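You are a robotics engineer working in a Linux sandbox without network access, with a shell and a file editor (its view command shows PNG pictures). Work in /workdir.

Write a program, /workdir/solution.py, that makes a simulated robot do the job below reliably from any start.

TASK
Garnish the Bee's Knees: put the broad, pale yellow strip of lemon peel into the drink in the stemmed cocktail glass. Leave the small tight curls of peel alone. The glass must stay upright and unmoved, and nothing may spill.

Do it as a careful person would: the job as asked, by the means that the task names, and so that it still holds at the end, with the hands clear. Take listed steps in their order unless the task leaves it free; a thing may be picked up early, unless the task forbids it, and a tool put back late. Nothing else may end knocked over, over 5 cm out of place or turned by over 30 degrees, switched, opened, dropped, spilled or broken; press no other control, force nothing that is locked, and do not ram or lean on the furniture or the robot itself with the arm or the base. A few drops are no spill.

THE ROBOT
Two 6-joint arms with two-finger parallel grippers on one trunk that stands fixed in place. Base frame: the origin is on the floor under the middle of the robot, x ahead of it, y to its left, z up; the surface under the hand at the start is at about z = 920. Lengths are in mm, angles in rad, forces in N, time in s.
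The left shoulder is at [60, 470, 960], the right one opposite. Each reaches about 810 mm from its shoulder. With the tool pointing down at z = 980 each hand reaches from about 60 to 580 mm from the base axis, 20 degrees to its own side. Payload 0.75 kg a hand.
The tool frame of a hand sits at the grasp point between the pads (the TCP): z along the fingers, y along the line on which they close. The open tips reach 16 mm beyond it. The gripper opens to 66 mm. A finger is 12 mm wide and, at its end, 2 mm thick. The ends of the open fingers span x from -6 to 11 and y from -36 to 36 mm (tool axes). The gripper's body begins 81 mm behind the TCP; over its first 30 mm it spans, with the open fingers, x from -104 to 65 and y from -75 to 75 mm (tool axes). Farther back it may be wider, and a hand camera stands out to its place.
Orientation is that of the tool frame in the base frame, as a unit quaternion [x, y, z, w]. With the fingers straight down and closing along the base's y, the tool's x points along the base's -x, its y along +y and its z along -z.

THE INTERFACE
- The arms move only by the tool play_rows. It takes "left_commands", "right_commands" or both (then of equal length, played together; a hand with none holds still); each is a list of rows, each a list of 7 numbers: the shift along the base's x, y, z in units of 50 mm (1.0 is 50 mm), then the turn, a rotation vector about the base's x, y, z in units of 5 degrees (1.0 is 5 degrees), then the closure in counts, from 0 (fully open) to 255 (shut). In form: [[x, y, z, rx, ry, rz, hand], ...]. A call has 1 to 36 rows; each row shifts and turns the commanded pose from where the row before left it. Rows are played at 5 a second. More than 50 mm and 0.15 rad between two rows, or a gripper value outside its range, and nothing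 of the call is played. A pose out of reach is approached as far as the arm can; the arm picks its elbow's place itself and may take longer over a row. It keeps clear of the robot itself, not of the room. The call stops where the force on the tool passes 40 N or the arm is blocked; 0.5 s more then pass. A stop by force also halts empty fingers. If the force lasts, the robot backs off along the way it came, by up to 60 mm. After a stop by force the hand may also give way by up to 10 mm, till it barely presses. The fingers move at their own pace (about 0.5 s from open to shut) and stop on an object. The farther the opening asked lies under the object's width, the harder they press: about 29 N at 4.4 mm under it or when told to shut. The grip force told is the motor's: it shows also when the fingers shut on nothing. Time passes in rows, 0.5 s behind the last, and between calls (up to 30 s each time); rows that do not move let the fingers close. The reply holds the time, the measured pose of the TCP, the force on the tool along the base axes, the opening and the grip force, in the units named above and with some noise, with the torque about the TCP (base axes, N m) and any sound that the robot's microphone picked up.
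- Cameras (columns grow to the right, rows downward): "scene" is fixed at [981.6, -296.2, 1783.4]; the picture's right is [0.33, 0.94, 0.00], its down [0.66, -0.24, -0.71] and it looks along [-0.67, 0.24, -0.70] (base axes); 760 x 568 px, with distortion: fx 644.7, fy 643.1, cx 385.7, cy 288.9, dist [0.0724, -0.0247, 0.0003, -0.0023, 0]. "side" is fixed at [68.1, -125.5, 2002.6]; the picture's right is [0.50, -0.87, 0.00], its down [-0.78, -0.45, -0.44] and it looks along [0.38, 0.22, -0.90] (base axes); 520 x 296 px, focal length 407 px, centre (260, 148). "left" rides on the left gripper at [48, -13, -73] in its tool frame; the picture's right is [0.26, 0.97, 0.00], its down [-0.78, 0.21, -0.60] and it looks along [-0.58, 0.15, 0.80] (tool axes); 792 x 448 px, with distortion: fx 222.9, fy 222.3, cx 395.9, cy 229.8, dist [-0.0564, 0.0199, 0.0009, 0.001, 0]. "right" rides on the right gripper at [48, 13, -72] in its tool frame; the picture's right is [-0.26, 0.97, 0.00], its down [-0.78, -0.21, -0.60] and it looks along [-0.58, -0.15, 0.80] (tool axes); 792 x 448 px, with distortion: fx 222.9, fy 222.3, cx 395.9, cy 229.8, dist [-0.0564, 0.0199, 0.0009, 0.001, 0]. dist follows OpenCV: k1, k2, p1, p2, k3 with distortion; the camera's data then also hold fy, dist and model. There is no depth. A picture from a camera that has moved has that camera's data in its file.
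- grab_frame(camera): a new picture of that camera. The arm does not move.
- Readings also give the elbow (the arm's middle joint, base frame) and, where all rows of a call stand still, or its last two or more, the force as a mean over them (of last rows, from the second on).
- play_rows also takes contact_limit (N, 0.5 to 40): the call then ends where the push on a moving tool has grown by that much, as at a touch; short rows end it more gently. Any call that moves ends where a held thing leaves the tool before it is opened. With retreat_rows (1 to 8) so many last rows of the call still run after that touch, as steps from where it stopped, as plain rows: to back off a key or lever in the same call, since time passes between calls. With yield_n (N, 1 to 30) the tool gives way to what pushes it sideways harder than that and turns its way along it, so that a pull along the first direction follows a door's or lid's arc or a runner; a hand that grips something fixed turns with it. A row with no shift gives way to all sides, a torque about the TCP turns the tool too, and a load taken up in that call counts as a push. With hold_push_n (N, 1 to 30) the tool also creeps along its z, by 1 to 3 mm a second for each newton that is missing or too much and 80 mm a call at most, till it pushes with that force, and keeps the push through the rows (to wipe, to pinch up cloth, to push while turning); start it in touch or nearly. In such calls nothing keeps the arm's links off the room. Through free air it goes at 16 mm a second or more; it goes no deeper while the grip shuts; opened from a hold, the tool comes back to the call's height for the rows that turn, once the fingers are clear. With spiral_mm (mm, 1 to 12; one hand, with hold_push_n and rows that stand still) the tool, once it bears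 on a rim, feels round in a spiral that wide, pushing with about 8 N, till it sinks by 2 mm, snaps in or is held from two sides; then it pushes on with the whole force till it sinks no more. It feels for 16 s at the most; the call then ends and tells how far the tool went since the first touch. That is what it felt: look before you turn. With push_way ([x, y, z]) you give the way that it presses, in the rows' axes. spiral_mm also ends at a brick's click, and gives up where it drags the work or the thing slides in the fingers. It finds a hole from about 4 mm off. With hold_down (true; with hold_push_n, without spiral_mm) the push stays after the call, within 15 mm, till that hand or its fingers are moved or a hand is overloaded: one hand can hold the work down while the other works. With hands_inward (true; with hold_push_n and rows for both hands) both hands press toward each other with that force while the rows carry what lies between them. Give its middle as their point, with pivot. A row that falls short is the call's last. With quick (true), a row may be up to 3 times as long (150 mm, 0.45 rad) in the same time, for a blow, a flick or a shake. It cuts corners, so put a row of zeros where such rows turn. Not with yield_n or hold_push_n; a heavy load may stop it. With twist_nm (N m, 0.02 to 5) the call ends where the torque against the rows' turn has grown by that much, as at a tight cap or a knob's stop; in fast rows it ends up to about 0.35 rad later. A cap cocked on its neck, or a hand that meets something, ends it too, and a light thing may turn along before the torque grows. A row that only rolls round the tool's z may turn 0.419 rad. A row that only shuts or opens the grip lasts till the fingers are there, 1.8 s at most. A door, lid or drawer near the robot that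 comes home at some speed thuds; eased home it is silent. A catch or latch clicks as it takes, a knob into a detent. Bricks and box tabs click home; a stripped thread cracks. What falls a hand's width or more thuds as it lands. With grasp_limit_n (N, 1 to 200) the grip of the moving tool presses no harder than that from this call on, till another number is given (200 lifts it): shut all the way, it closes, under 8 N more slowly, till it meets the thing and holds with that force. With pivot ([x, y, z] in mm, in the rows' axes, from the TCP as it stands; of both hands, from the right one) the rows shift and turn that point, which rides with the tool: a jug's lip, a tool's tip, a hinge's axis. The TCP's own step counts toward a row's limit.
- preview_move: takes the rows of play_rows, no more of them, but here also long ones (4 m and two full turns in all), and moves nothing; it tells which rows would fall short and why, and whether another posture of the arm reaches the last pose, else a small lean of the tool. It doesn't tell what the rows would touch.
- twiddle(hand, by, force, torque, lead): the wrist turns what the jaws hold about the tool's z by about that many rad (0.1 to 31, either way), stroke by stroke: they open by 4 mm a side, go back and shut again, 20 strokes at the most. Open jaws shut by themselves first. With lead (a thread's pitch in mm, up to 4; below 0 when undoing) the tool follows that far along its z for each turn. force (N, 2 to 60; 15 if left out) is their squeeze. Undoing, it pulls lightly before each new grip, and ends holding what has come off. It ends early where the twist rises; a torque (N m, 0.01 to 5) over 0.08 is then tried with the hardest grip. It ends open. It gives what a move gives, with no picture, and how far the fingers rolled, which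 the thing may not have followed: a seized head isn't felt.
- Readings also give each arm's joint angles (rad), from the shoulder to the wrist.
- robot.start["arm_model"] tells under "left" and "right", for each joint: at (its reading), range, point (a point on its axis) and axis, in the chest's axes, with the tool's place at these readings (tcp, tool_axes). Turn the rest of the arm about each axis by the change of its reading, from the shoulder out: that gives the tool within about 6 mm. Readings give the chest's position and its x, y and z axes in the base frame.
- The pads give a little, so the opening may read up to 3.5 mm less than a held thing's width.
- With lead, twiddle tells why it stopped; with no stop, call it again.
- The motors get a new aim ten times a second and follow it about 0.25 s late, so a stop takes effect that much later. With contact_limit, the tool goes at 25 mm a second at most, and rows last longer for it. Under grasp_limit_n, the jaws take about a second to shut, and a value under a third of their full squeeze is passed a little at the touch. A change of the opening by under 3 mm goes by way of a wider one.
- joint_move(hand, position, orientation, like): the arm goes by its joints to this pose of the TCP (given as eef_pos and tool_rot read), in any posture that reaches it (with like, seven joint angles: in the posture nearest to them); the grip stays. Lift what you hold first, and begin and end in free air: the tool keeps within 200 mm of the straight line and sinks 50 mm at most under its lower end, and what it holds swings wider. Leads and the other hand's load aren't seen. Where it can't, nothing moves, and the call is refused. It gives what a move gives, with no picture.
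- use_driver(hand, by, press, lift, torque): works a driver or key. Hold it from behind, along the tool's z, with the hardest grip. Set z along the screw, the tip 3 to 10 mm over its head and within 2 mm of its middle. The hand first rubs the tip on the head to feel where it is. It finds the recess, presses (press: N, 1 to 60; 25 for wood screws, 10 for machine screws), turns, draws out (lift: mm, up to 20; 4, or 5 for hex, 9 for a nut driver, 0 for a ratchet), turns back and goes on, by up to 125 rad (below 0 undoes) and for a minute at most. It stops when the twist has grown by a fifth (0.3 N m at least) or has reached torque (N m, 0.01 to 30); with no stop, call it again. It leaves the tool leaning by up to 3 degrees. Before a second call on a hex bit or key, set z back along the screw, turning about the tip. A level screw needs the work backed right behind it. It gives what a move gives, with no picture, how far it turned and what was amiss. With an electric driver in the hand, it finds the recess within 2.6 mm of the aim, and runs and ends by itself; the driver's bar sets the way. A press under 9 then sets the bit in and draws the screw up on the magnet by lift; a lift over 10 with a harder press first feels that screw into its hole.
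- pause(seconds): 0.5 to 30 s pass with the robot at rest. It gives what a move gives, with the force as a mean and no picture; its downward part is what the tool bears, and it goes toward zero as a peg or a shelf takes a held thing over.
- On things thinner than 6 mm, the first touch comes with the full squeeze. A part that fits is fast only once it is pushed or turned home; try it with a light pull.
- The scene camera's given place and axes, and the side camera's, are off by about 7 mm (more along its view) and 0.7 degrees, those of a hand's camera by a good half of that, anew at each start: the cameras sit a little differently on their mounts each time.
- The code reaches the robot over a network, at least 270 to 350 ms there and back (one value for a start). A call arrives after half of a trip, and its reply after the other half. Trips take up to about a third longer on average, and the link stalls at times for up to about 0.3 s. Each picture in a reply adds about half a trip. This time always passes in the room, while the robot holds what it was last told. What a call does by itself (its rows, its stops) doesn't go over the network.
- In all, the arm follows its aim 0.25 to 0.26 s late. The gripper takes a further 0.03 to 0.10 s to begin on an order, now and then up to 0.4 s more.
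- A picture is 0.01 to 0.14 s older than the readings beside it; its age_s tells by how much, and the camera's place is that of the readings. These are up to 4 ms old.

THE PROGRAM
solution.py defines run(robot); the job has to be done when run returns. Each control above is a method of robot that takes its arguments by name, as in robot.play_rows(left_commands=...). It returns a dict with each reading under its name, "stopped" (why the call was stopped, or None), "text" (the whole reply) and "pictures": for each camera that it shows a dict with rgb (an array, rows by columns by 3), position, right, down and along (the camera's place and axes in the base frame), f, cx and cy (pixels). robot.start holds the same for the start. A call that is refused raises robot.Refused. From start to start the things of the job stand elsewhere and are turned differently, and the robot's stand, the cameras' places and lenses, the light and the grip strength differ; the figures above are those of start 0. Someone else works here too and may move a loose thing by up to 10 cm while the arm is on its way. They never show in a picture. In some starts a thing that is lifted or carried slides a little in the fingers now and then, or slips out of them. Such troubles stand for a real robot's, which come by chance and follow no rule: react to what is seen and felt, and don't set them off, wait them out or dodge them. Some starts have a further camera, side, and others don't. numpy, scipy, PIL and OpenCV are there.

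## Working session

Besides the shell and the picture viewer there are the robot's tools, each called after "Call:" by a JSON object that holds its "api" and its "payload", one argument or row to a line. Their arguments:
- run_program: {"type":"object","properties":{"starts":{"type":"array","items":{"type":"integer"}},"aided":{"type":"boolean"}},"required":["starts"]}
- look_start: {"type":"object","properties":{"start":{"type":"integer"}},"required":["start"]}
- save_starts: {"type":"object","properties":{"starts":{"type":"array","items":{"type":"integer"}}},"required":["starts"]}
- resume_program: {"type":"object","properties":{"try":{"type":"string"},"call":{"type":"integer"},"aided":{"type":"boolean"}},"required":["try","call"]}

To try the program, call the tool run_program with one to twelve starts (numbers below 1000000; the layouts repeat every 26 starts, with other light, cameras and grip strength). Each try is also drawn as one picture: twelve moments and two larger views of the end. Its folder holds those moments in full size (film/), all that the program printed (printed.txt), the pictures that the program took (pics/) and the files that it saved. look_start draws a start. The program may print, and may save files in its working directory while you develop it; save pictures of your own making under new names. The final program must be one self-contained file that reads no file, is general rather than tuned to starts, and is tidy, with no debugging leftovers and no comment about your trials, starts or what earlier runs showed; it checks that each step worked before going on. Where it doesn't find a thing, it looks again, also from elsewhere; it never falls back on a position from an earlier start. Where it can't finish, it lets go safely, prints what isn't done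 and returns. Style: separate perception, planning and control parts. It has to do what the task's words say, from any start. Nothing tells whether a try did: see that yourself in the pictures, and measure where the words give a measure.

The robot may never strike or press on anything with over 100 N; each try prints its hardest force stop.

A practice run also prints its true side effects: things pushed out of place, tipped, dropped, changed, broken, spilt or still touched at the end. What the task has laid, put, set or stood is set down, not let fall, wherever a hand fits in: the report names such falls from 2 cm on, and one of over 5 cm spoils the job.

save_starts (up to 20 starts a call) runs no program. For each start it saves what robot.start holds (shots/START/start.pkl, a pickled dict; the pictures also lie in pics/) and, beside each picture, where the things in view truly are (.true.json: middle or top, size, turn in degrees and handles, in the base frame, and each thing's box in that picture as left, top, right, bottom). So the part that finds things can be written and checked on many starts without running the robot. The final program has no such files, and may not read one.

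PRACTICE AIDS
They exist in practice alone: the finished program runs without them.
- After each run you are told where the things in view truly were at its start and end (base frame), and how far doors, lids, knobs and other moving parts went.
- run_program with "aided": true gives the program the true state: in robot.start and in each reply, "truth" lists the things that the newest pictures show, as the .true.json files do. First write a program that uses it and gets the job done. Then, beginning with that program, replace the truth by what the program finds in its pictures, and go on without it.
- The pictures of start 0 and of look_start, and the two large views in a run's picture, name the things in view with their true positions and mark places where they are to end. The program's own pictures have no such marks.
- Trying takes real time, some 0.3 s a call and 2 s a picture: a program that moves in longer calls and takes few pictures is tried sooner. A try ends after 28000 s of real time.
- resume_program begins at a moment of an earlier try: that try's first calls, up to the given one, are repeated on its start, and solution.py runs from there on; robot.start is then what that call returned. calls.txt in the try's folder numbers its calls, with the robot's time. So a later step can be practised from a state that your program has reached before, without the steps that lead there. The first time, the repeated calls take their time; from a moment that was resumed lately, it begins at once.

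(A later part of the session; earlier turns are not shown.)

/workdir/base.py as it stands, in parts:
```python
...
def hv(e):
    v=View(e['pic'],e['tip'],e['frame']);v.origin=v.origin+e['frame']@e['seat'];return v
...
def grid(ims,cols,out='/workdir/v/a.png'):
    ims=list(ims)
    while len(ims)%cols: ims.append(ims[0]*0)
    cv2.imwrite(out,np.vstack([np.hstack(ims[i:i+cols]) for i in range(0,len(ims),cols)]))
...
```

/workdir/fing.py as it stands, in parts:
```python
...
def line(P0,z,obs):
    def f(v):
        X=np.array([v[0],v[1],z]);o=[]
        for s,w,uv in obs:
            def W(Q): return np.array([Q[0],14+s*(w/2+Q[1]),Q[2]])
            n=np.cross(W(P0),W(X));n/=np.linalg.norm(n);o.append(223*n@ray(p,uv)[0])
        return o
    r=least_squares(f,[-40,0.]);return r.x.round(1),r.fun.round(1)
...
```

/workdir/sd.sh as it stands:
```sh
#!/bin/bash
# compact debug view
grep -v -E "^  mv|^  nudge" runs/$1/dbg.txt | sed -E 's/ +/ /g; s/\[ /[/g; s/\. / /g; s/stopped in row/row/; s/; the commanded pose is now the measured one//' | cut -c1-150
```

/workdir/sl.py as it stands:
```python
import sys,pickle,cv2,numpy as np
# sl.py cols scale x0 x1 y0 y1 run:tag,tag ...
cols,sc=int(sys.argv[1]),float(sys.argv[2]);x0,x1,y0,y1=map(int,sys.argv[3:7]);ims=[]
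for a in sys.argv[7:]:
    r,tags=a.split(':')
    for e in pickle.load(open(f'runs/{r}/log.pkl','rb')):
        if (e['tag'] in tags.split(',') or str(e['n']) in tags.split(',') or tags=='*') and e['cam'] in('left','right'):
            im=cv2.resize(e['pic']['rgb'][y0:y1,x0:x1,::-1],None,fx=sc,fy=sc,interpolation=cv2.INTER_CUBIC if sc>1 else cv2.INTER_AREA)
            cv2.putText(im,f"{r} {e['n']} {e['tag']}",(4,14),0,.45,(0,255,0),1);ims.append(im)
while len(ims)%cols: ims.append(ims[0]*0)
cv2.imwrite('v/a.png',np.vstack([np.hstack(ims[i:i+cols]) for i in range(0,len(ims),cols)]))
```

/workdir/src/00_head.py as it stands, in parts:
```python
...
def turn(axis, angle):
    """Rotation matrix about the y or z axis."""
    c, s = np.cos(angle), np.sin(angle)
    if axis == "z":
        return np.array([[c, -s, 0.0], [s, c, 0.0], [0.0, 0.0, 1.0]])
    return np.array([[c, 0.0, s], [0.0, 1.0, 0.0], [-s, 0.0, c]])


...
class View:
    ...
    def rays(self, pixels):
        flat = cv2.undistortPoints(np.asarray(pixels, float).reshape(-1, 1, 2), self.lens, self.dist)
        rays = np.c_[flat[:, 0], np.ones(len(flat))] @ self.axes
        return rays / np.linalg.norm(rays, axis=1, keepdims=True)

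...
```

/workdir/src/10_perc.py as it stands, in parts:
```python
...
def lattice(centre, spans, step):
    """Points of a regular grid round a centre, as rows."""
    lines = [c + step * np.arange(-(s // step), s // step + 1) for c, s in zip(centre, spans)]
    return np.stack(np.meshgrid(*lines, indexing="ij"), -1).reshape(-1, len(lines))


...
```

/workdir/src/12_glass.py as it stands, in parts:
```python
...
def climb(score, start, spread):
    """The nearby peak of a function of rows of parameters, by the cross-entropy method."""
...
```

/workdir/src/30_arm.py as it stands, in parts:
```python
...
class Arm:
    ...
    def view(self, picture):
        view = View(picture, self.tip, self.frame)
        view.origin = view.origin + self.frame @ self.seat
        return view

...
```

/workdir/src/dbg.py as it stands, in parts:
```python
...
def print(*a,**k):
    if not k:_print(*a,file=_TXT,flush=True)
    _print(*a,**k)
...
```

Call:
{"api": "run_program", "payload": {
  "starts": [2,12],
  "aided": true
}}

```text
start 2: the program ran to its end; ended at 494 s after 260 calls; force stops 0; side effects: none; picture: runs/013_start2/film.png
truly, at the start (base frame, mm): broad lemon twist middle [633.0, 182.0, 924.0], turned 48.0 degrees; cocktail glass middle [651.0, -162.0, 979.0], turned -33.0 degrees; lemon wedge middle [423.0, -598.0, 940.0]; cocktail strainer middle [475.0, 530.0, 925.0], turned 110.0 degrees; lemon half middle [505.0, -555.0, 951.0], turned -90.0 degrees; cutting board middle [480.0, -600.0, 926.0], turned -90.0 degrees; lemon half middle [515.0, -640.0, 951.0], turned -50.0 degrees; lemon twist middle [570.0, -364.0, 932.0], turned -79.0 degrees; jigger middle [615.0, 385.0, 978.0], turned -90.0 degrees; lemon twist middle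 [586.0, -352.0, 932.0], turned -89.0 degrees; lemon twist middle [602.0, -367.0, 932.0], turned -90.0 degrees; garnish dish middle [601.0, -360.0, 929.0], turned -90.0 degrees; ice cube middle [679.0, 551.0, 962.0], turned -159.0 degrees; bar spoon middle [460.0, 830.0, 924.0], turned -93.0 degrees; ice cube middle [695.0, 518.0, 962.0], turned 93.0 degrees
truly, at the end (base frame, mm): broad lemon twist middle [651.0, -163.0, 997.0], turned -152.0 degrees; cocktail glass middle [651.0, -162.0, 979.0], turned -33.0 degrees; lemon wedge middle [423.0, -598.0, 940.0]; cocktail strainer middle [475.0, 530.0, 925.0], turned 110.0 degrees; lemon half middle [505.0, -555.0, 951.0], turned -90.0 degrees; cutting board middle [480.0, -600.0, 926.0], turned -90.0 degrees; lemon half middle [515.0, -640.0, 951.0], turned -50.0 degrees; lemon twist middle [570.0, -364.0, 932.0], turned -79.0 degrees; jigger middle [615.0, 385.0, 978.0], turned -90.0 degrees; lemon twist middle [586.0, -352.0, 932.0], turned -89.0 degrees; lemon twist middle [602.0, -367.0, 932.0], turned -90.0 degrees; garnish dish middle [601.0, -360.0, 929.0], turned -90.0 degrees; ice cube middle [679.0, 551.0, 962.0], turned -159.0 degrees; bar spoon middle [460.0, 830.0, 924.0], turned -93.0 degrees; ice cube middle [695.0, 518.0, 962.0], turned 93.0 degrees; ice cube middle [691.0, 581.0, 962.0], turned 139.0 degrees
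truly, parts that move: honey syrup bottle stopper turns from 0 (shut) to 180 (open) degrees: -63.8 at the start, -63.8 to -63.6 on the way, -63.6 at the end; honey syrup bottle bail turns from 0 (shut) to 170 (open) degrees: 160.2 at the start, 160.2 to 160.7 on the way, 160.7 at the end; honey syrup bottle lever turns from 0 (shut) to 135 (open) degrees: 25 at the start, 25 to 25.3 on the way, 25.3 at the end; lemon juice bottle lever turns from 0 (shut) to 135 (open) degrees: 24.3 at the start, 24.3 to 24.3 on the way, 24.3 at the end; lemon juice bottle bail turns from 0 (shut) to 170 (open) degrees: 168.1 at the start, 168.1 to 168.1 on the way, 168.1 at the end; lemon juice bottle stopper turns from 0 (shut) to 180 (open) degrees: -157.3 at the start, -157.3 to -157.3 on the way, -157.3 at the end
Looking again, as the fingers didn't get the strip by its middle.
Looking again, as the fingers didn't get the strip by its middle.
Looking again, as the fingers didn't get the strip by its middle.
Looking again, as the fingers didn't get the strip by its middle.
Done: the strip of peel is in the drink.

start 12: the program ran to its end; ended at 191 s after 101 calls; force stops 0; side effects: none; picture: runs/013_start12/film.png
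truly, at the start (base frame, mm): broad lemon twist middle [480.0, 328.0, 924.0], turned -127.0 degrees; cocktail glass middle [594.0, -48.0, 979.0], turned 146.0 degrees; lemon wedge middle [373.0, -448.0, 940.0]; cutting board middle [430.0, -450.0, 926.0], turned -90.0 degrees; lemon half middle [465.0, -490.0, 951.0], turned -50.0 degrees; lemon half middle [455.0, -405.0, 951.0], turned -90.0 degrees; coaster middle [360.0, -730.0, 923.0], turned -85.0 degrees; lemon twist middle [403.0, -214.0, 932.0], turned -79.0 degrees; lemon twist middle [435.0, -217.0, 932.0], turned -90.0 degrees; lemon twist middle [419.0, -202.0, 932.0], turned -89.0 degrees; garnish dish middle [434.0, -210.0, 929.0], turned -90.0 degrees; small funnel middle [565.0, -660.0, 964.0], turned -90.0 degrees; gin bottle cap middle [670.0, 195.0, 1218.0], turned -120.0 degrees; empty swing-top bottle stopper middle [705.0, -545.0, 1113.0], turned to -0.0 degrees (shut 0.0, open 180.0); empty swing-top bottle bail middle [705.0, -545.0, 1093.0], turned to -0.0 degrees (shut 0.0, open 170.0); empty swing-top bottle lever middle [712.0, -545.0, 1068.0], turned to -0.0 degrees (shut 0.0, open 135.0)
truly, at the end (base frame, mm): broad lemon twist middle [597.0, -47.0, 997.0], turned 21.0 degrees; cocktail glass middle [594.0, -48.0, 979.0], turned 146.0 degrees; lemon wedge middle [373.0, -448.0, 940.0]; cutting board middle [430.0, -450.0, 926.0], turned -90.0 degrees; lemon half middle [465.0, -490.0, 951.0], turned -50.0 degrees; lemon half middle [455.0, -405.0, 951.0], turned -90.0 degrees; cocktail strainer middle [425.0, 680.0, 925.0], turned 110.0 degrees; jigger middle [565.0, 535.0, 978.0], turned -90.0 degrees; coaster middle [360.0, -730.0, 923.0], turned -85.0 degrees; lemon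 twist middle [403.0, -214.0, 932.0], turned -79.0 degrees; lemon twist middle [435.0, -217.0, 932.0], turned -90.0 degrees; lemon twist middle [419.0, -202.0, 932.0], turned -89.0 degrees; garnish dish middle [434.0, -210.0, 929.0], turned -90.0 degrees; small funnel middle [565.0, -660.0, 964.0], turned -90.0 degrees; empty swing-top bottle stopper middle [705.0, -545.0, 1113.0], turned to -0.0 degrees (shut 0.0, open 180.0); empty swing-top bottle bail middle [705.0, -545.0, 1093.0], turned to -0.0 degrees (shut 0.0, open 170.0)
truly, parts that move: empty swing-top bottle stopper turns from 0 (shut) to 180 (open) degrees: -0 at the start, -0 to -0 on the way, -0 at the end; empty swing-top bottle bail turns from 0 (shut) to 170 (open) degrees: -0 at the start, -0 to -0 on the way, -0 at the end; empty swing-top bottle lever turns from 0 (shut) to 135 (open) degrees: -0 at the start, -0 to -0 on the way, -0 at the end; honey syrup bottle stopper turns from 0 (shut) to 180 (open) degrees: -63.8 at the start, -63.8 to -63.8 on the way, -63.8 at the end; honey syrup bottle bail turns from 0 (shut) to 170 (open) degrees: 160.2 at the start, 160.2 to 160.2 on the way, 160.2 at the end; honey syrup bottle lever turns from 0 (shut) to 135 (open) degrees: 25 at the start, 25 to 25 on the way, 25 at the end; lemon juice bottle lever turns from 0 (shut) to 135 (open) degrees: 24.3 at the start, 24.3 to 24.3 on the way, 24.3 at the end; lemon juice bottle bail turns from 0 (shut) to 170 (open) degrees: 168.1 at the start, 168.1 to 168.1 on the way, 168.1 at the end
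Done: the strip of peel is in the drink.
```

```bash
cd /workdir && ./sd.sh 013_start2 | grep -v -E "^ (tri|rim|fingers)" | head -90; python3 sl.py 3 0.6 0 792 0 448 013_start2:straddle
```

```text
PICK [635.1 173.7 924 ] 19.5 [651.2 -170.4 1038 ] 0.86 left -40.4 40.0 37.0 10.9
 patch [11.8 -2.6 0 ] tip [126.7 -97.9 -162.8] sp [10.6 6.4] h 48.4 mis 0.8
 patch [-6 7.3 0 ] tip [33.4 -25.8 -62.5] sp [10.9 6.5] h 47.2 mis 0.9
 patch [-0.8 0.3 0 ] tip [-6.9 3.4 -40.1] sp [11 6.] h 47.2 mis 0.5
 patch [1.8 0.2 0 ] tip [-2.6 3.8 -19.6] sp [11.1 6.1] h 46.0 mis 0.6
 touch 22 err [1.4 0.5 3.5] F [-19.7 7.3 -0.9]
 patch [-5.6 4 0 ] tip [-11.1 6.8 0.7] sp [10 5.4] h 40.4 mis 0.9
 touch 29 err [-0.2 0 -0.1] F [-9.3 4.2 0.9]
 patch [-0.6 0.4 0 ] tip [-4.4 3.8 0.8] sp [10.2 5.5] h 39.3 mis 1.4
 TRUE twist [637.0, 163.0, 924.0]
 shut 32 0.0
Looking again, as the fingers didn't get the strip by its middle.
PICK [639.5 154.7 924 ] 19.4 [651.2 -170.3 1038 ] 0.85 left -13.7 45.0 37.0 9.1
 patch [-1.9 -4.3 0 ] tip [166.5 -44.6 -160.1] sp [10.3 6 ] h 74.8 mis 0.4
 patch [0.9 8.1 0 ] tip [54.6 -4.6 -58.4] sp [10.7 6.2] h 73.1 mis 0.6
 patch [-0.6 0.5 0 ] tip [-6.9 2.5 -40.3] sp [10.7 5.9] h 72.5 mis 0.3
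 patch [2 0.2 0 ] tip [-4 -0.1 -20.1] sp [11 6.1] h 72.2 mis 0.6
 touch 60 err [0.8 -1.3 1.6] F [-5 3.7 4.5]
 patch [-5.1 1.1 0 ] tip [-11.2 3.6 0.4] sp [10.2 5.7] h 64.6 mis 1.5
 touch 67 err [0.5 -1.1 -0 ] F [-5.1 3 2.7]
 patch [-0.3 -0.2 0 ] tip [-6 2.3 0.4] sp [10.3 5.8] h 63.5 mis 2.4
 TRUE twist [656.0, 162.0, 924.0]
 shut 70 0.0
Looking again, as the fingers didn't get the strip by its middle.
PICK [658.2 153.4 924 ] 19.6 [651.2 -170.3 1038 ] 0.85 left -27.0 45.0 37.0 10.9
 patch [10.5 -3.6 0 ] tip [167 -79.9 -160.4] sp [10.3 6.3] h 58.5 mis 0.6
 patch [-4.9 8.7 0 ] tip [44 -16.5 -56.2] sp [10.9 6.6] h 58.2 mis 1.0
 patch [-1.4 0.1 0 ] tip [-6.1 3.2 -41.3] sp [11 6.1] h 59.7 mis 0.6
 patch [1.7 0.2 0 ] tip [-4 1.9 -21.3] sp [11.1 6.2] h 57.6 mis 0.9
 touch 97 err [1.1 -0 3.3] F [-15 7.2 1.5]
 patch [-7.4 3.5 0 ] tip [-13.3 6 0.5] sp [10 5.6] h 49.9 mis 1.5
 touch 105 err [0.8 0.1 0.3] F [-12.9 5 1.1]
 patch [-1.1 0.6 0 ] tip [-6.7 3 0.5] sp [10 5.6] h 48.5 mis 1.8
 TRUE twist [698.0, 147.0, 924.0]
 shut 108 0.0
Looking again, as the fingers didn't get the strip by its middle.
PICK [701.2 138.5 924 ] 18.8 [651.1 -170.3 1038 ] 0.85 left -8.7 50.0 37.0 27.5
 patch [-6.4 -5 0 ] tip [196.3 -35.5 -157.6] sp [10.3 5.9] h -76.6 mis 0.3
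 patch [2.3 7.8 0 ] tip [62.4 -2.4 -53.2] sp [10.8 6.5] h -75.0 mis 0.9
 patch [1.5 0.5 0 ] tip [3.2 -4.1 -38.7] sp [10.7 6.1] h -77.8 mis 0.6
 patch [1.8 -0.3 0 ] tip [-1.1 0.1 -18.9] sp [11.5 6.7] h -76.6 mis 2.0
 touch 136 err [-0.4 0.2 2.3] F [-17.2 11.3 1.7]
 patch [-7.4 0 0 ] tip [-12.8 0.7 0.2] sp [10.3 6.3] h -71.3 mis 4.9
 touch 144 err [-1.3 -1.1 -0.3] F [-16.4 9.9 1.2]
 patch [0.9 -0.3 0 ] tip [-3.6 1.5 0.1] sp [10.7 6.7] h -70.1 mis 6.3
 TRUE twist [704.0, 142.0, 925.0]
 shut 147 20.6
Looking again, as the fingers didn't get the strip by its middle.
PICK [707.2 133.8 924 ] 18.3 [651.1 -170.3 1038 ] 0.86 left -33.9 50.0 21.5 25.3
 patch [20.3 -4.7 0 ] tip [190.1 -119.6 -159 ] sp [12.3 5.7] h -48.1 mis 0.9
 patch [-10.5 7.3 0 ] tip [40.5 -26.3 -50.1] sp [13.1 6.1] h -47.1 mis 1.6
 patch [-1.8 1 0 ] tip [1.9 -0.6 -44 ] sp [12 6.] h -49.6 mis 1.0
 patch [1.6 -0.2 0 ] tip [-1.3 2.8 -32 ] sp [12 5.9] h -49.2 mis 0.9
 touch 175 err [0.4 -0.6 1.9] F [-27.5 11.7 6.2]
 patch [-4.6 2.2 0 ] tip [-10 6.2 0.1] sp [11.9 5.2] h -46.5 mis 1.2
 touch 183 err [0.2 -0.3 0.6] F [-19.3 8.6 -0.2]
 patch [-1.3 0.6 0 ] tip [-6.2 4.2 0.2] sp [12 5.1] h -46.2 mis 1.1
 shut 186 21.1
 TRUE twist [706.0, 138.0, 933.0]
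 TRUE twist [708.0, 137.0, 956.0]
 TRUE twist [659.0, 175.0, 984.0]
 TRUE twist [540.0, 253.0, 1084.0]
RELAY (array([480., -30., 924.]), np.float64(-80.0), np.float64(2.2))
 TRUE twist [444.0, 174.0, 1081.0]
 TRUE twist [464.0, 28.0, 971.0]
 TRUE twist [480.0, -35.0, 959.0]
 TRUE twist [479.0, -36.0, 939.0]
 TRUE twist [478.0, -36.0, 924.0]
 touch 198 err [0.1 -0.8 5.5] F [-6 3 2.4]
PICK [478.4 -45.5 924 ] 18.7 [651.1 -170.3 1038 ] 0.85 right 92.7 35.0 21.5 1.1
 patch [-11.4 -11.9 0 ] tip [-15.6 114.8 -164 ] sp [9.3 5.5] h -86.2 mis 0.1
 patch [4.4 4.2 0 ] tip [2.3 47.1 -68.8] sp [8.9 5.3] h -86.1 mis 0.2
 patch [1 3.3 0 ] tip [1.7 -1.2 -39.1] sp [8.9 5.1] h -88.5 mis 0.2
 patch [1.2 -0.2 0 ] tip [0.3 -5.1 -15.7] sp [9.1 5.3] h -89.1 mis 0.1
 touch 226 err [-0.8 0.1 -2 ] F [4 2.7 6.8]
 patch [0.8 2.5 0 ] tip [1.8 -2.4 1.1] sp [9.1 5.5] h -89.3 mis 0.9
 shut 229 20.9
 TRUE twist [476.0, -38.0, 943.0]
 TRUE twist [473.0, -42.0, 974.0]
 TRUE twist [478.0, -85.0, 997.0]
 TRUE twist [484.0, -170.0, 1095.0]
 TRUE twist [483.0, -171.0, 1098.0]
 TRUE twist [563.0, -210.0, 1142.0]
 TRUE twist [606.0, -185.0, 1091.0]
 TRUE twist [631.0, -172.0, 1074.0]
 SERVE tilt 47.5 base drink
 drink 0.0
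 TRUE twist [650.0, -162.0, 1058.0]
 TRUE twist [652.0, -162.0, 1044.0]
 TRUE twist [651.0, -163.0, 1029.0]
```

View /workdir/v/a.png

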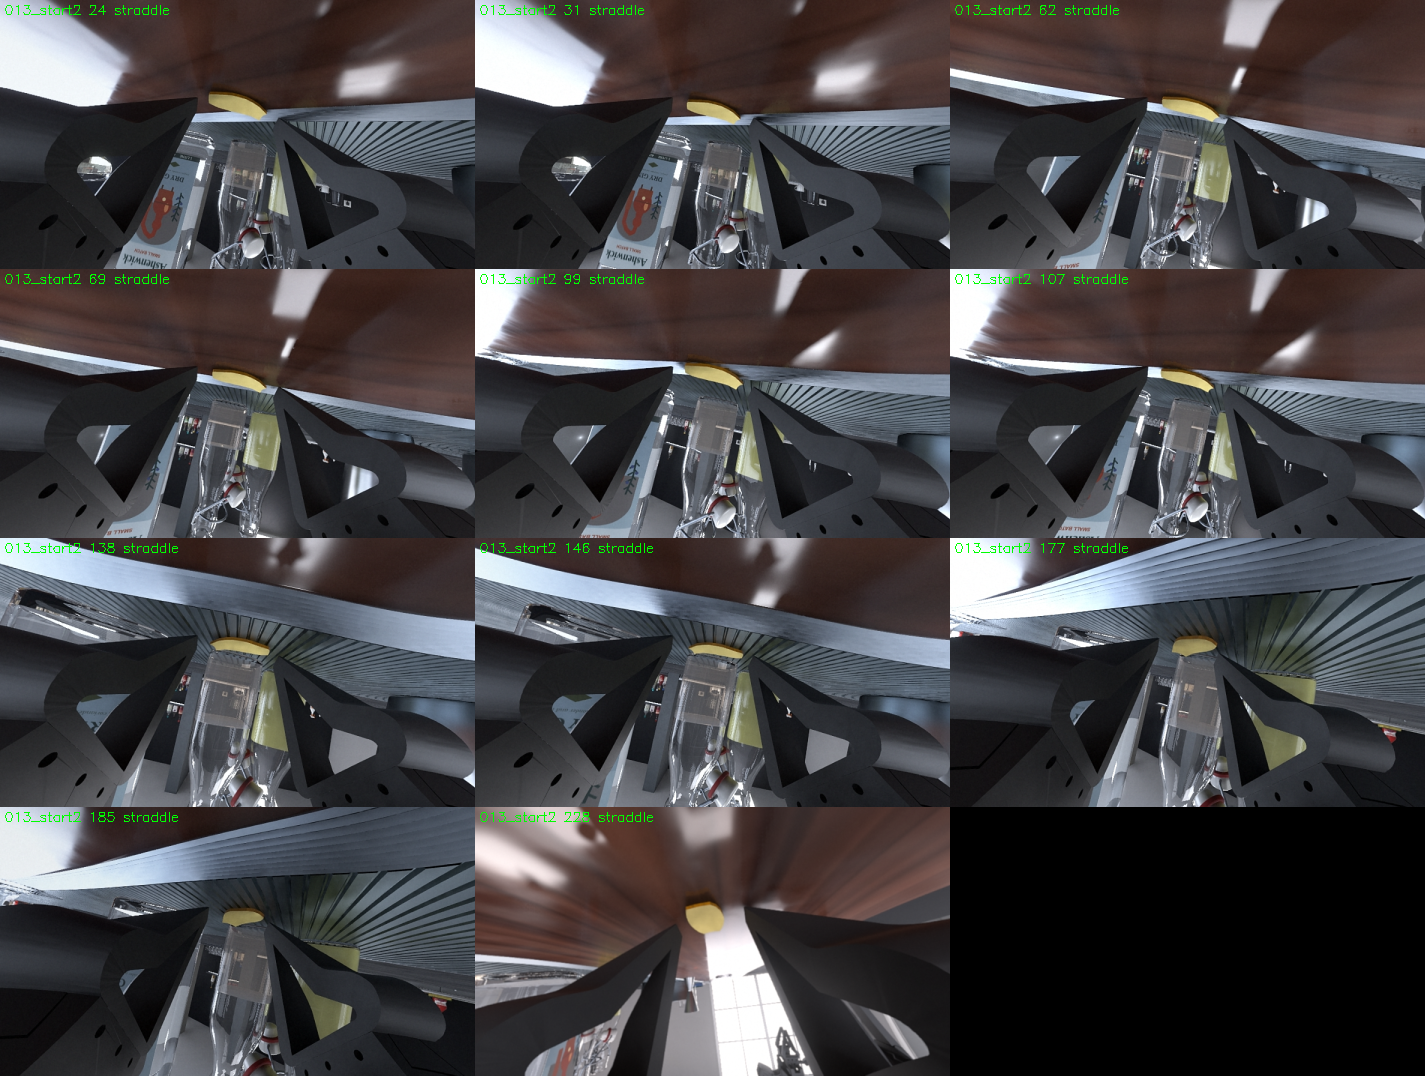

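View /workdir/runs/013_start2/film.png

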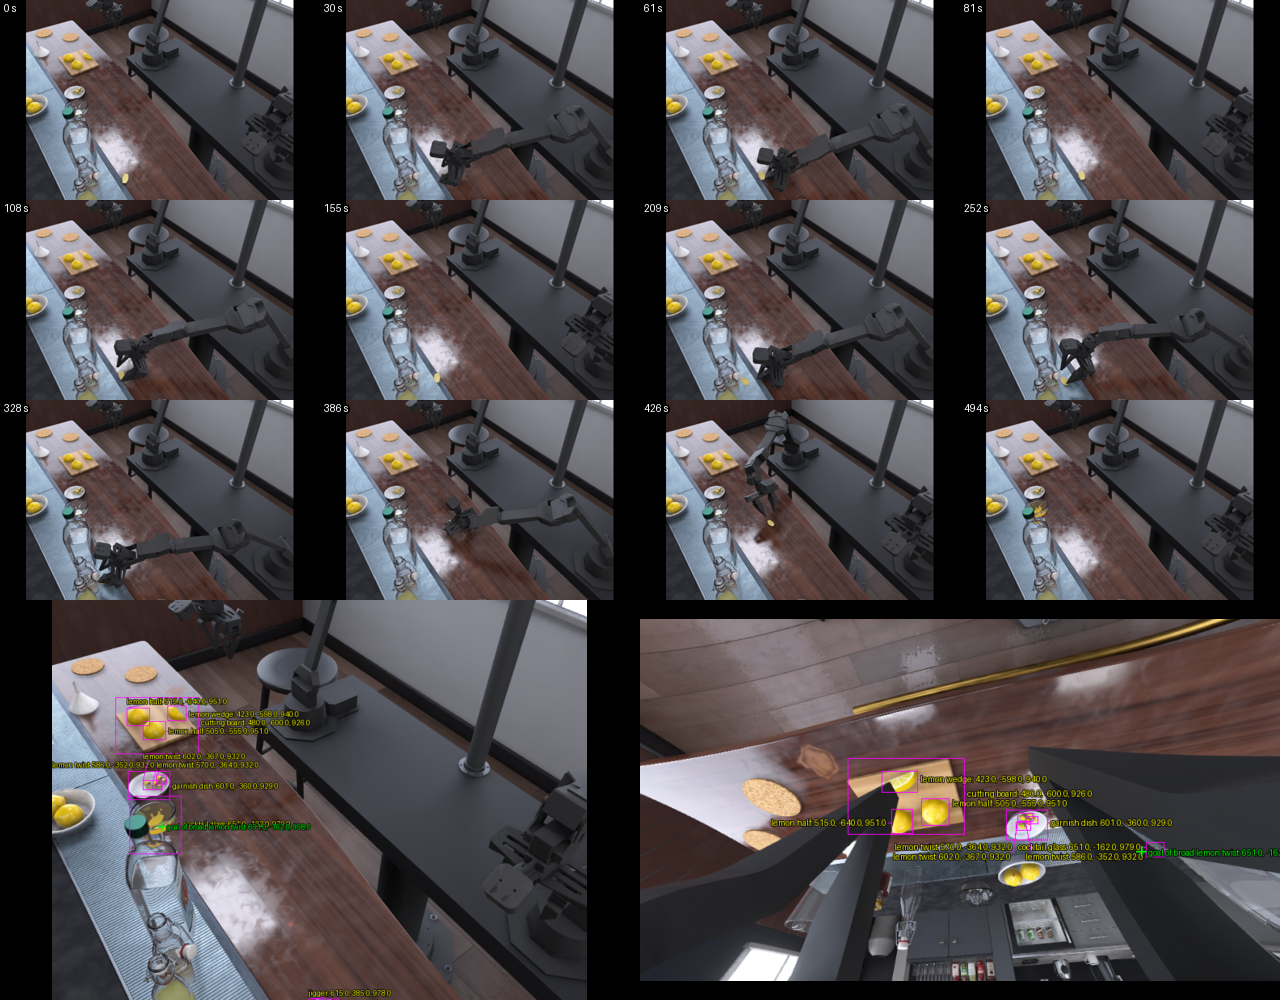

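```bash
cd /workdir && grep -E "^ tri|PICK" runs/013_start2/dbg.txt | sed -E 's/ +/ /g' | head -30; grep -E "^ tri|PICK|patch|touch|shut" runs/013_start12/dbg.txt | sed -E 's/ +/ /g'; python3 -c "
import cv2;print(cv2.__version__);print(cv2.createLineSegmentDetector())"; python3 sl.py 2 0.85 0 792 0 448 013_start2:4,9,12,17,5,10,13,18
```

```text
PICK [635.1 173.7 924. ] 19.5 [ 651.2 -170.4 1038. ] 0.86 left -40.4 40.0 37.0 10.9
 tri [647. 171.2 924. ] [0. 0. 0.] 0.0
 tri [638.3 181.5 923.9] [1.7 1.4 0.6] 0.5
 tri [636.5 182.5 925.2] [1.7 1.5 0.4] 0.5
 tri [635.5 184.7 927.6] [ 2.7 0.5 -0.2] 0.7
PICK [639.5 154.7 924. ] 19.4 [ 651.2 -170.3 1038. ] 0.85 left -13.7 45.0 37.0 9.1
 tri [637.6 150.4 924. ] [0. 0. 0.] 0.0
 tri [637.2 162.3 925. ] [ 1.8 -0.2 2.1] 0.6
 tri [636.2 162.4 925.2] [1.4 0. 2.4] 0.6
 tri [634.3 163.2 927.3] [ 2.1 -0.4 2. ] 0.4
PICK [658.2 153.4 924. ] 19.6 [ 651.2 -170.3 1038. ] 0.85 left -27.0 45.0 37.0 10.9
 tri [668.8 149.8 924. ] [0. 0. 0.] 0.0
 tri [661.7 161.8 924.1] [1.7 0.9 1.5] 0.5
 tri [658.5 162.5 925.9] [1.7 1. 1.2] 0.7
 tri [657.2 163.9 927.7] [2.5 0.5 0.9] 0.6
PICK [701.2 138.5 924. ] 18.8 [ 651.1 -170.3 1038. ] 0.85 left -8.7 50.0 37.0 27.5
 tri [694.9 133.5 924. ] [0. 0. 0.] 0.0
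 tri [696. 144.8 925.1] [ 1.4 -0.3 2. ] 0.5
 tri [700.1 145.1 923.5] [ 1.3 -0.5 2.2] 0.6
 tri [697.2 144.9 925.6] [ 1.1 -0.7 2.2] 0.9
PICK [707.2 133.8 924. ] 18.3 [ 651.1 -170.3 1038. ] 0.86 left -33.9 50.0 21.5 25.3
 tri [727.5 129.1 924. ] [0. 0. 0.] 0.0
 tri [713.9 138.5 923.7] [1. 1.4 0.2] 0.4
 tri [709.1 141.2 926.3] [1.2 1.6 0. ] 0.2
 tri [706.7 142.7 928.7] [1.2 1.2 0. ] 0.9
PICK [478.4 -45.5 924. ] 18.7 [ 651.1 -170.3 1038. ] 0.85 right 92.7 35.0 21.5 1.1
 tri [467. -57.4 924. ] [0. 0. 0.] 0.0
 tri [474.2 -52. 925.4] [ 1.3 -1.4 -1.3] 0.5
 tri [475.9 -44.8 921.7] [ 2.2 -1.7 -1.7] 0.6
 tri [477.3 -44.1 920.9] [ 2.1 -2.8 -1.4] 0.7
PICK [474.2 321.5 924. ] 18.8 [ 588.4 -53.3 1038. ] 0.72 left 53.2 20.0 21.5 6.8
 patch [21.9 15.9 0. ] tip [ 66.3 72.3 -164.8] sp [11.2 6.1] h 51.6 mis 0.6
 tri [496.1 337.4 924. ] [0. 0. 0.] 0.0
 patch [-8.7 -4.5 0. ] tip [ 5.4 16.8 -78.5] sp [10.9 5.9] h 52.0 mis 0.3
 tri [482.3 329.6 925.5] [-1.5 3.2 1. ] 0.7
 patch [-0.4 -1.3 0. ] tip [ -3.5 -5.1 -40.6] sp [10.4 5.7] h 52.2 mis 0.2
 tri [482.5 328.5 924.6] [-2.3 3. 1.5] 0.6
 patch [ 1.2 -1.1 0. ] tip [ -1.2 -4.3 -14.8] sp [10.6 5.9] h 52.1 mis 0.3
 tri [483.9 327.5 924.5] [-3.2 1.9 2.6] 1.3
 touch 22 err [-0.4 0.4 3.8] F [-10.7 4.8 2.4]
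 patch [-0.5 -3.3 0. ] tip [-2.6 -7.1 2.3] sp [10. 5.6] h 52.6 mis 0.1
 shut 25 20.9
 touch 39 err [ 0.7 -0.2 -4.7] F [-5.1 5.1 5.9]
PICK [385.4 57. 924. ] 18.7 [ 588.4 -53.2 1038. ] 0.72 right 73.3 30.0 21.5 1.6
 patch [ 6. 15.7 0. ] tip [ 37.4 117.4 -162.7] sp [11.5 5.6] h 71.9 mis 0.4
 tri [391.4 72.7 924. ] [0. 0. 0.] 0.0
 patch [ 1.1 -6. 0. ] tip [ 12.4 32.1 -70.1] sp [11.4 5.5] h 71.4 mis 0.3
 tri [392.9 63.4 924.2] [-1.8 -0.3 -0.8] 0.4
 patch [-0.4 1.2 0. ] tip [ -2.3 -3.9 -39.9] sp [10.9 5.5] h 70.6 mis 0.2
 tri [392.8 65. 923.7] [-1.5 -0.4 -0.3] 1.0
 patch [ 1.2 -0.1 0. ] tip [ 0.8 -5.6 -14.2] sp [11.3 5.5] h 70.5 mis 0.3
 tri [393.6 63.7 924.9] [-1.8 -1.5 0.3] 0.7
 touch 67 err [ 0.5 -1.1 0.7] F [-14.2 -17.4 -2.8]
 patch [ 0.6 -1.2 0. ] tip [-0.9 -4.3 1.5] sp [11.2 5.3] h 70.7 mis 0.2
 shut 70 20.9
4.12.0
< cv2.LineSegmentDetector 0x7f29c0658c10>Traceback (most recent call last):
  File "/workdir/sl.py", line 11, in <module>
    cv2.imwrite('v/a.png',np.vstack([np.hstack(ims[i:i+cols]) for i in range(0,len(ims),cols)]))
                          ~~~~~~~~~^^^^^^^^^^^^^^^^^^^^^^^^^^^^^^^^^^^^^^^^^^^^^^^^^^^^^^^^^^^^
    return _nx.concatenate(arrs, 0, dtype=dtype, casting=casting)
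           ~~~~~~~~~~~~~~~^^^^^^^^^^^^^^^^^^^^^^^^^^^^^^^^^^^^^^^
ValueError: need at least one array to concatenate
```

View /workdir/v/a.png

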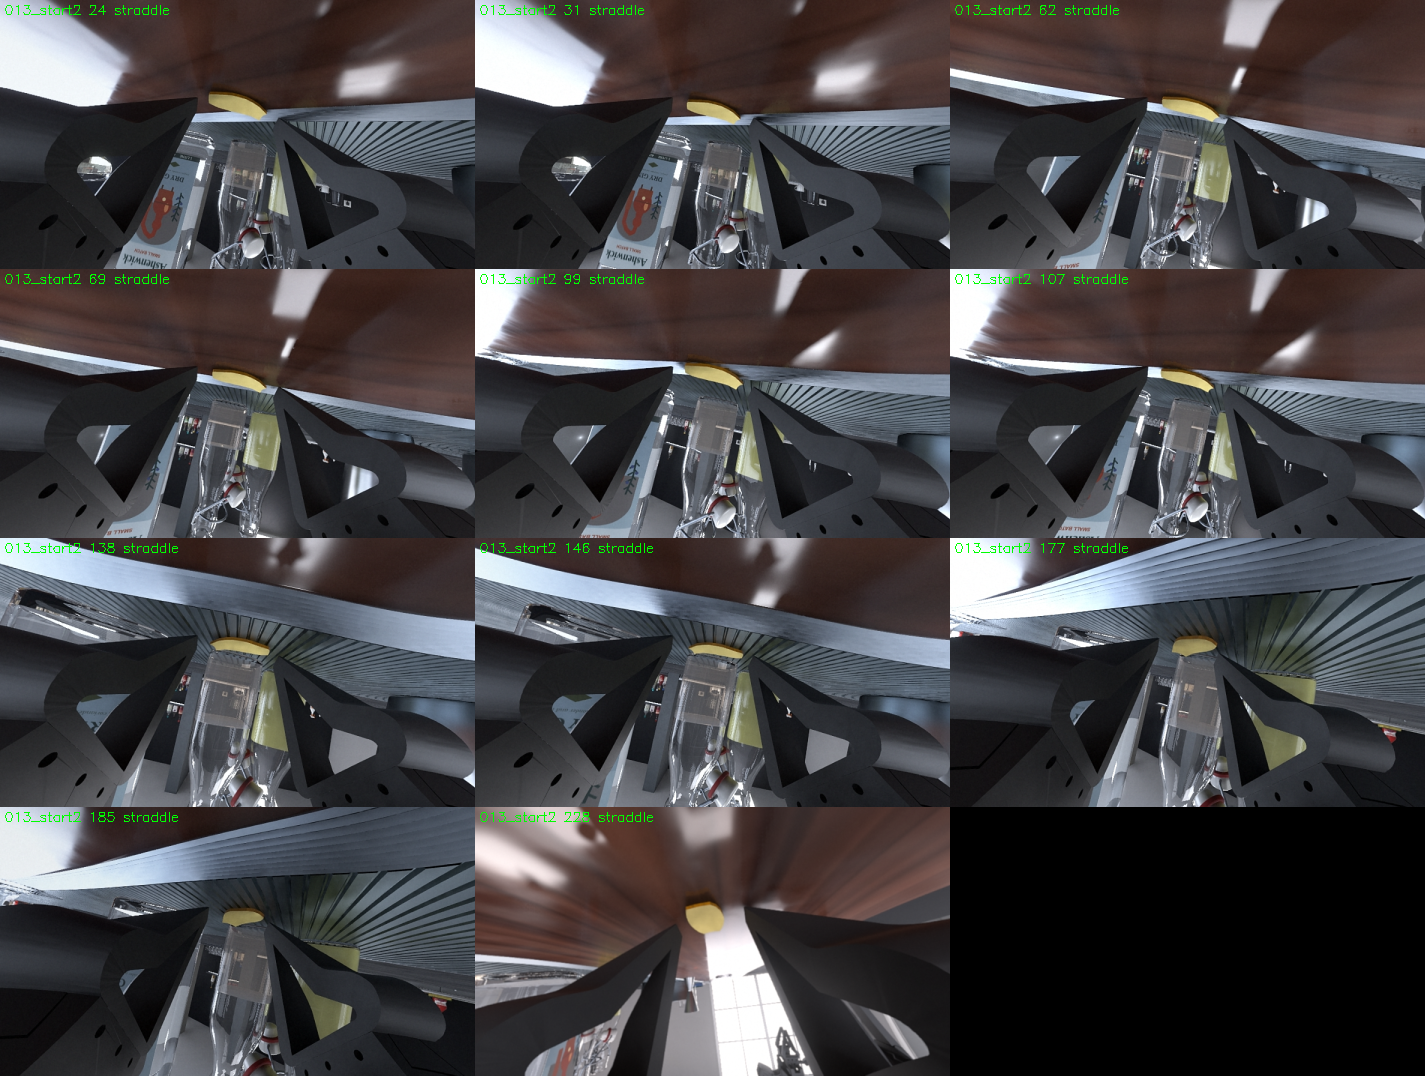

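```bash
cd /workdir && cat > t8.py <<'E'
from base import *
def segments(view):
    grey=np.sqrt(view.rgb.mean(axis=2)/255)*255
    S=cv2.createLineSegmentDetector().detect(grey.astype(np.uint8))[0].reshape(-1,2,2)
    L=np.linalg.norm(S[:,0]-S[:,1],axis=1);S=S[L>14];L=L[L>14]
    a,b=view.rays(S[:,0]),view.rays(S[:,1])
    n=np.cross(a,b);n/=np.linalg.norm(n,axis=1,keepdims=True);m=a+b;m/=np.linalg.norm(m,axis=1,keepdims=True)
    return S,L,n,m
def manh(view):
    S,L,n,m=segments(view)
    def res(sk):
        R=Rotation.from_rotvec(sk).as_matrix()
        nn=np.einsum('kij,sj->ksi',R,n);mm=np.einsum('kij,sj->ksi',R,m)
        return np.abs(nn)/np.sqrt(1.02-mm**2)
    def score(sk,s0):
        e=res(sk).min(-1)/np.hypot(s0,.25/L)
        return (np.minimum(L,80)*np.exp(-.5*e*e)).sum(-1)*(1-.02*np.sum((sk/.06)**2,-1))
    G=lattice([0,0,0],[.14]*3,.02);sc=score(G,.015);sk=G[sc.argmax()]
    sk,v=climb(lambda x:score(x,.005),sk,[.01]*3)
    r=res(sk[None])[0];inl=r.min(-1)<2*np.hypot(.005,.25/L)
    return sk,v,S,np.where(inl,r.argmin(-1),-1)
if __name__=='__main__':
  ims=[]
  for r in sys.argv[1:]:
    r,ns=r.split(':');lo,hi=map(int,ns.split('-'))
    for e in pickle.load(open(f'runs/{r}/log.pkl','rb')):
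        if e['cam'] in('left','right') and lo<=e['n']<=hi:
            v=hv(e);sk,val,S,k=manh(v);z=e['frame'][:,2];y=e['frame'][:,1];hd=np.arctan2(y[1],y[0])-np.pi/2
            loc=turn('z',-hd)@sk
            print(r,e['n'],e['tag'],'skew',np.degrees(sk).round(1),'roll,pitch,yaw',np.degrees(loc).round(1),int(val),[(k==i).sum().item() for i in range(3)],'true finger roll %.1f'%np.degrees((Rotation.from_rotvec(sk).apply(y))[2]))
            im=v.rgb[:,:,::-1].astype(np.uint8).copy()
            for s,i in zip(S.round().astype(int),k): cv2.line(im,tuple(s[0]),tuple(s[1]),[(0,0,255),(0,255,0),(255,100,0),(128,128,128)][i],1+int(i>=0))
            ims.append(im)
  grid([cv2.resize(i,None,fx=.85,fy=.85,interpolation=cv2.INTER_AREA) for i in ims[:6]],2)
E
python3 t8.py 013_start2:1-32 013_start2:200-229 013_start12:1-25 011_start3:150-205
```

```text
013_start2 6 pick skew [1.  2.1 0.9] roll,pitch,yaw [-0.6  2.3  0.9] 4843 [88, 26, 35] true finger roll -0.9
013_start2 11 pick skew [1.  1.9 0.8] roll,pitch,yaw [-0.5  2.1  0.8] 5207 [102, 16, 23] true finger roll -0.6
013_start2 14 pick skew [1.  1.9 0.8] roll,pitch,yaw [-0.5  2.1  0.8] 6278 [124, 20, 18] true finger roll -0.6
013_start2 19 pick skew [0.8 2.  0.4] roll,pitch,yaw [-0.7  2.   0.4] 4647 [102, 16, 24] true finger roll -0.9
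013_start2 24 straddle skew [0.9 2.1 0.4] roll,pitch,yaw [-0.7  2.2  0.4] 4337 [82, 15, 29] true finger roll -2.3
013_start2 31 straddle skew [0.7 2.1 0.3] roll,pitch,yaw [-0.8  2.   0.3] 3841 [71, 25, 24] true finger roll -2.0
013_start2 210 pick skew [ 2.9 -4.9  1.1] roll,pitch,yaw [-5.  -2.7  1.1] 3006 [44, 22, 22] true finger roll -4.7
013_start2 215 pick skew [ 3.  -4.6  1. ] roll,pitch,yaw [-4.7 -2.8  1. ] 3889 [69, 15, 19] true finger roll -5.0
013_start2 218 pick skew [ 3.2 -4.6  0.9] roll,pitch,yaw [-4.7 -3.   0.9] 2701 [37, 15, 22] true finger roll -4.3
013_start2 223 pick skew [ 3.2 -4.4  1.1] roll,pitch,yaw [-4.6 -2.9  1.1] 1676 [23, 13, 16] true finger roll -3.0
013_start2 228 straddle skew [ 3.7 -4.2  1.9] roll,pitch,yaw [-4.4 -3.4  1.9] 875 [12, 6, 15] true finger roll -1.7
013_start12 7 pick skew [-3.   2.3  2.5] roll,pitch,yaw [0.  3.7 2.5] 3432 [64, 33, 24] true finger roll 0.8
013_start12 12 pick skew [-3.5  1.5  3.4] roll,pitch,yaw [-0.9  3.7  3.4] 3639 [77, 22, 16] true finger roll -1.2
013_start12 15 pick skew [-3.5  1.6  3.8] roll,pitch,yaw [-0.8  3.7  3.8] 3626 [71, 20, 13] true finger roll -0.7
013_start12 20 pick skew [-3.3  1.6  4.2] roll,pitch,yaw [-0.8  3.6  4.2] 2619 [41, 17, 15] true finger roll -1.6
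013_start12 24 straddle skew [-3.2  1.5  4.3] roll,pitch,yaw [-0.9  3.5  4.3] 1778 [27, 11, 10] true finger roll -0.6
011_start3 150 down skew [-1.3  2.2  0.6] roll,pitch,yaw [-2.3 -1.2  0.6] 1494 [31, 10, 11] true finger roll -0.3
011_start3 154 up skew [-1.3  1.5  1.2] roll,pitch,yaw [-1.5 -1.3  1.2] 1881 [37, 13, 12] true finger roll -0.3
011_start3 158 wait skew [-1.3  1.9  1. ] roll,pitch,yaw [-2.2 -0.5  1. ] 1913 [32, 19, 18] true finger roll 0.4
011_start3 166  skew [-2.2  0.8 -0. ] roll,pitch,yaw [-1.6 -1.7 -0. ] 5089 [67, 22, 33] true finger roll -1.7
011_start3 169  skew [-2.   1.3  0.6] roll,pitch,yaw [-2.  -1.4  0.6] 3181 [49, 20, 27] true finger roll -1.8
011_start3 172  skew [-1.7  1.5  0.7] roll,pitch,yaw [-2.  -1.1  0.7] 2434 [43, 18, 20] true finger roll -1.7
011_start3 175 hover skew [-1.7  1.6  0.8] roll,pitch,yaw [-2.1 -1.   0.8] 2040 [37, 13, 29] true finger roll -0.9
011_start3 181 down skew [-1.4  1.7  1.1] roll,pitch,yaw [-2.2 -0.2  1.1] 2670 [34, 16, 27] true finger roll -0.1
011_start3 185 up skew [-1.6  1.7  0.9] roll,pitch,yaw [-2.3 -0.4  0.9] 2272 [33, 21, 17] true finger roll -0.6
011_start3 189 wait skew [-1.6  1.7  0.8] roll,pitch,yaw [-2.2 -0.9  0.8] 1962 [27, 18, 35] true finger roll -0.4
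011_start3 196 hover skew [-1.5  1.7  0.8] roll,pitch,yaw [-2.1 -0.8  0.8] 2104 [38, 15, 23] true finger roll -0.3
011_start3 203 down skew [-1.6  1.6  0.7] roll,pitch,yaw [-2.1 -0.8  0.7] 1868 [21, 14, 33] true finger roll -0.2
```

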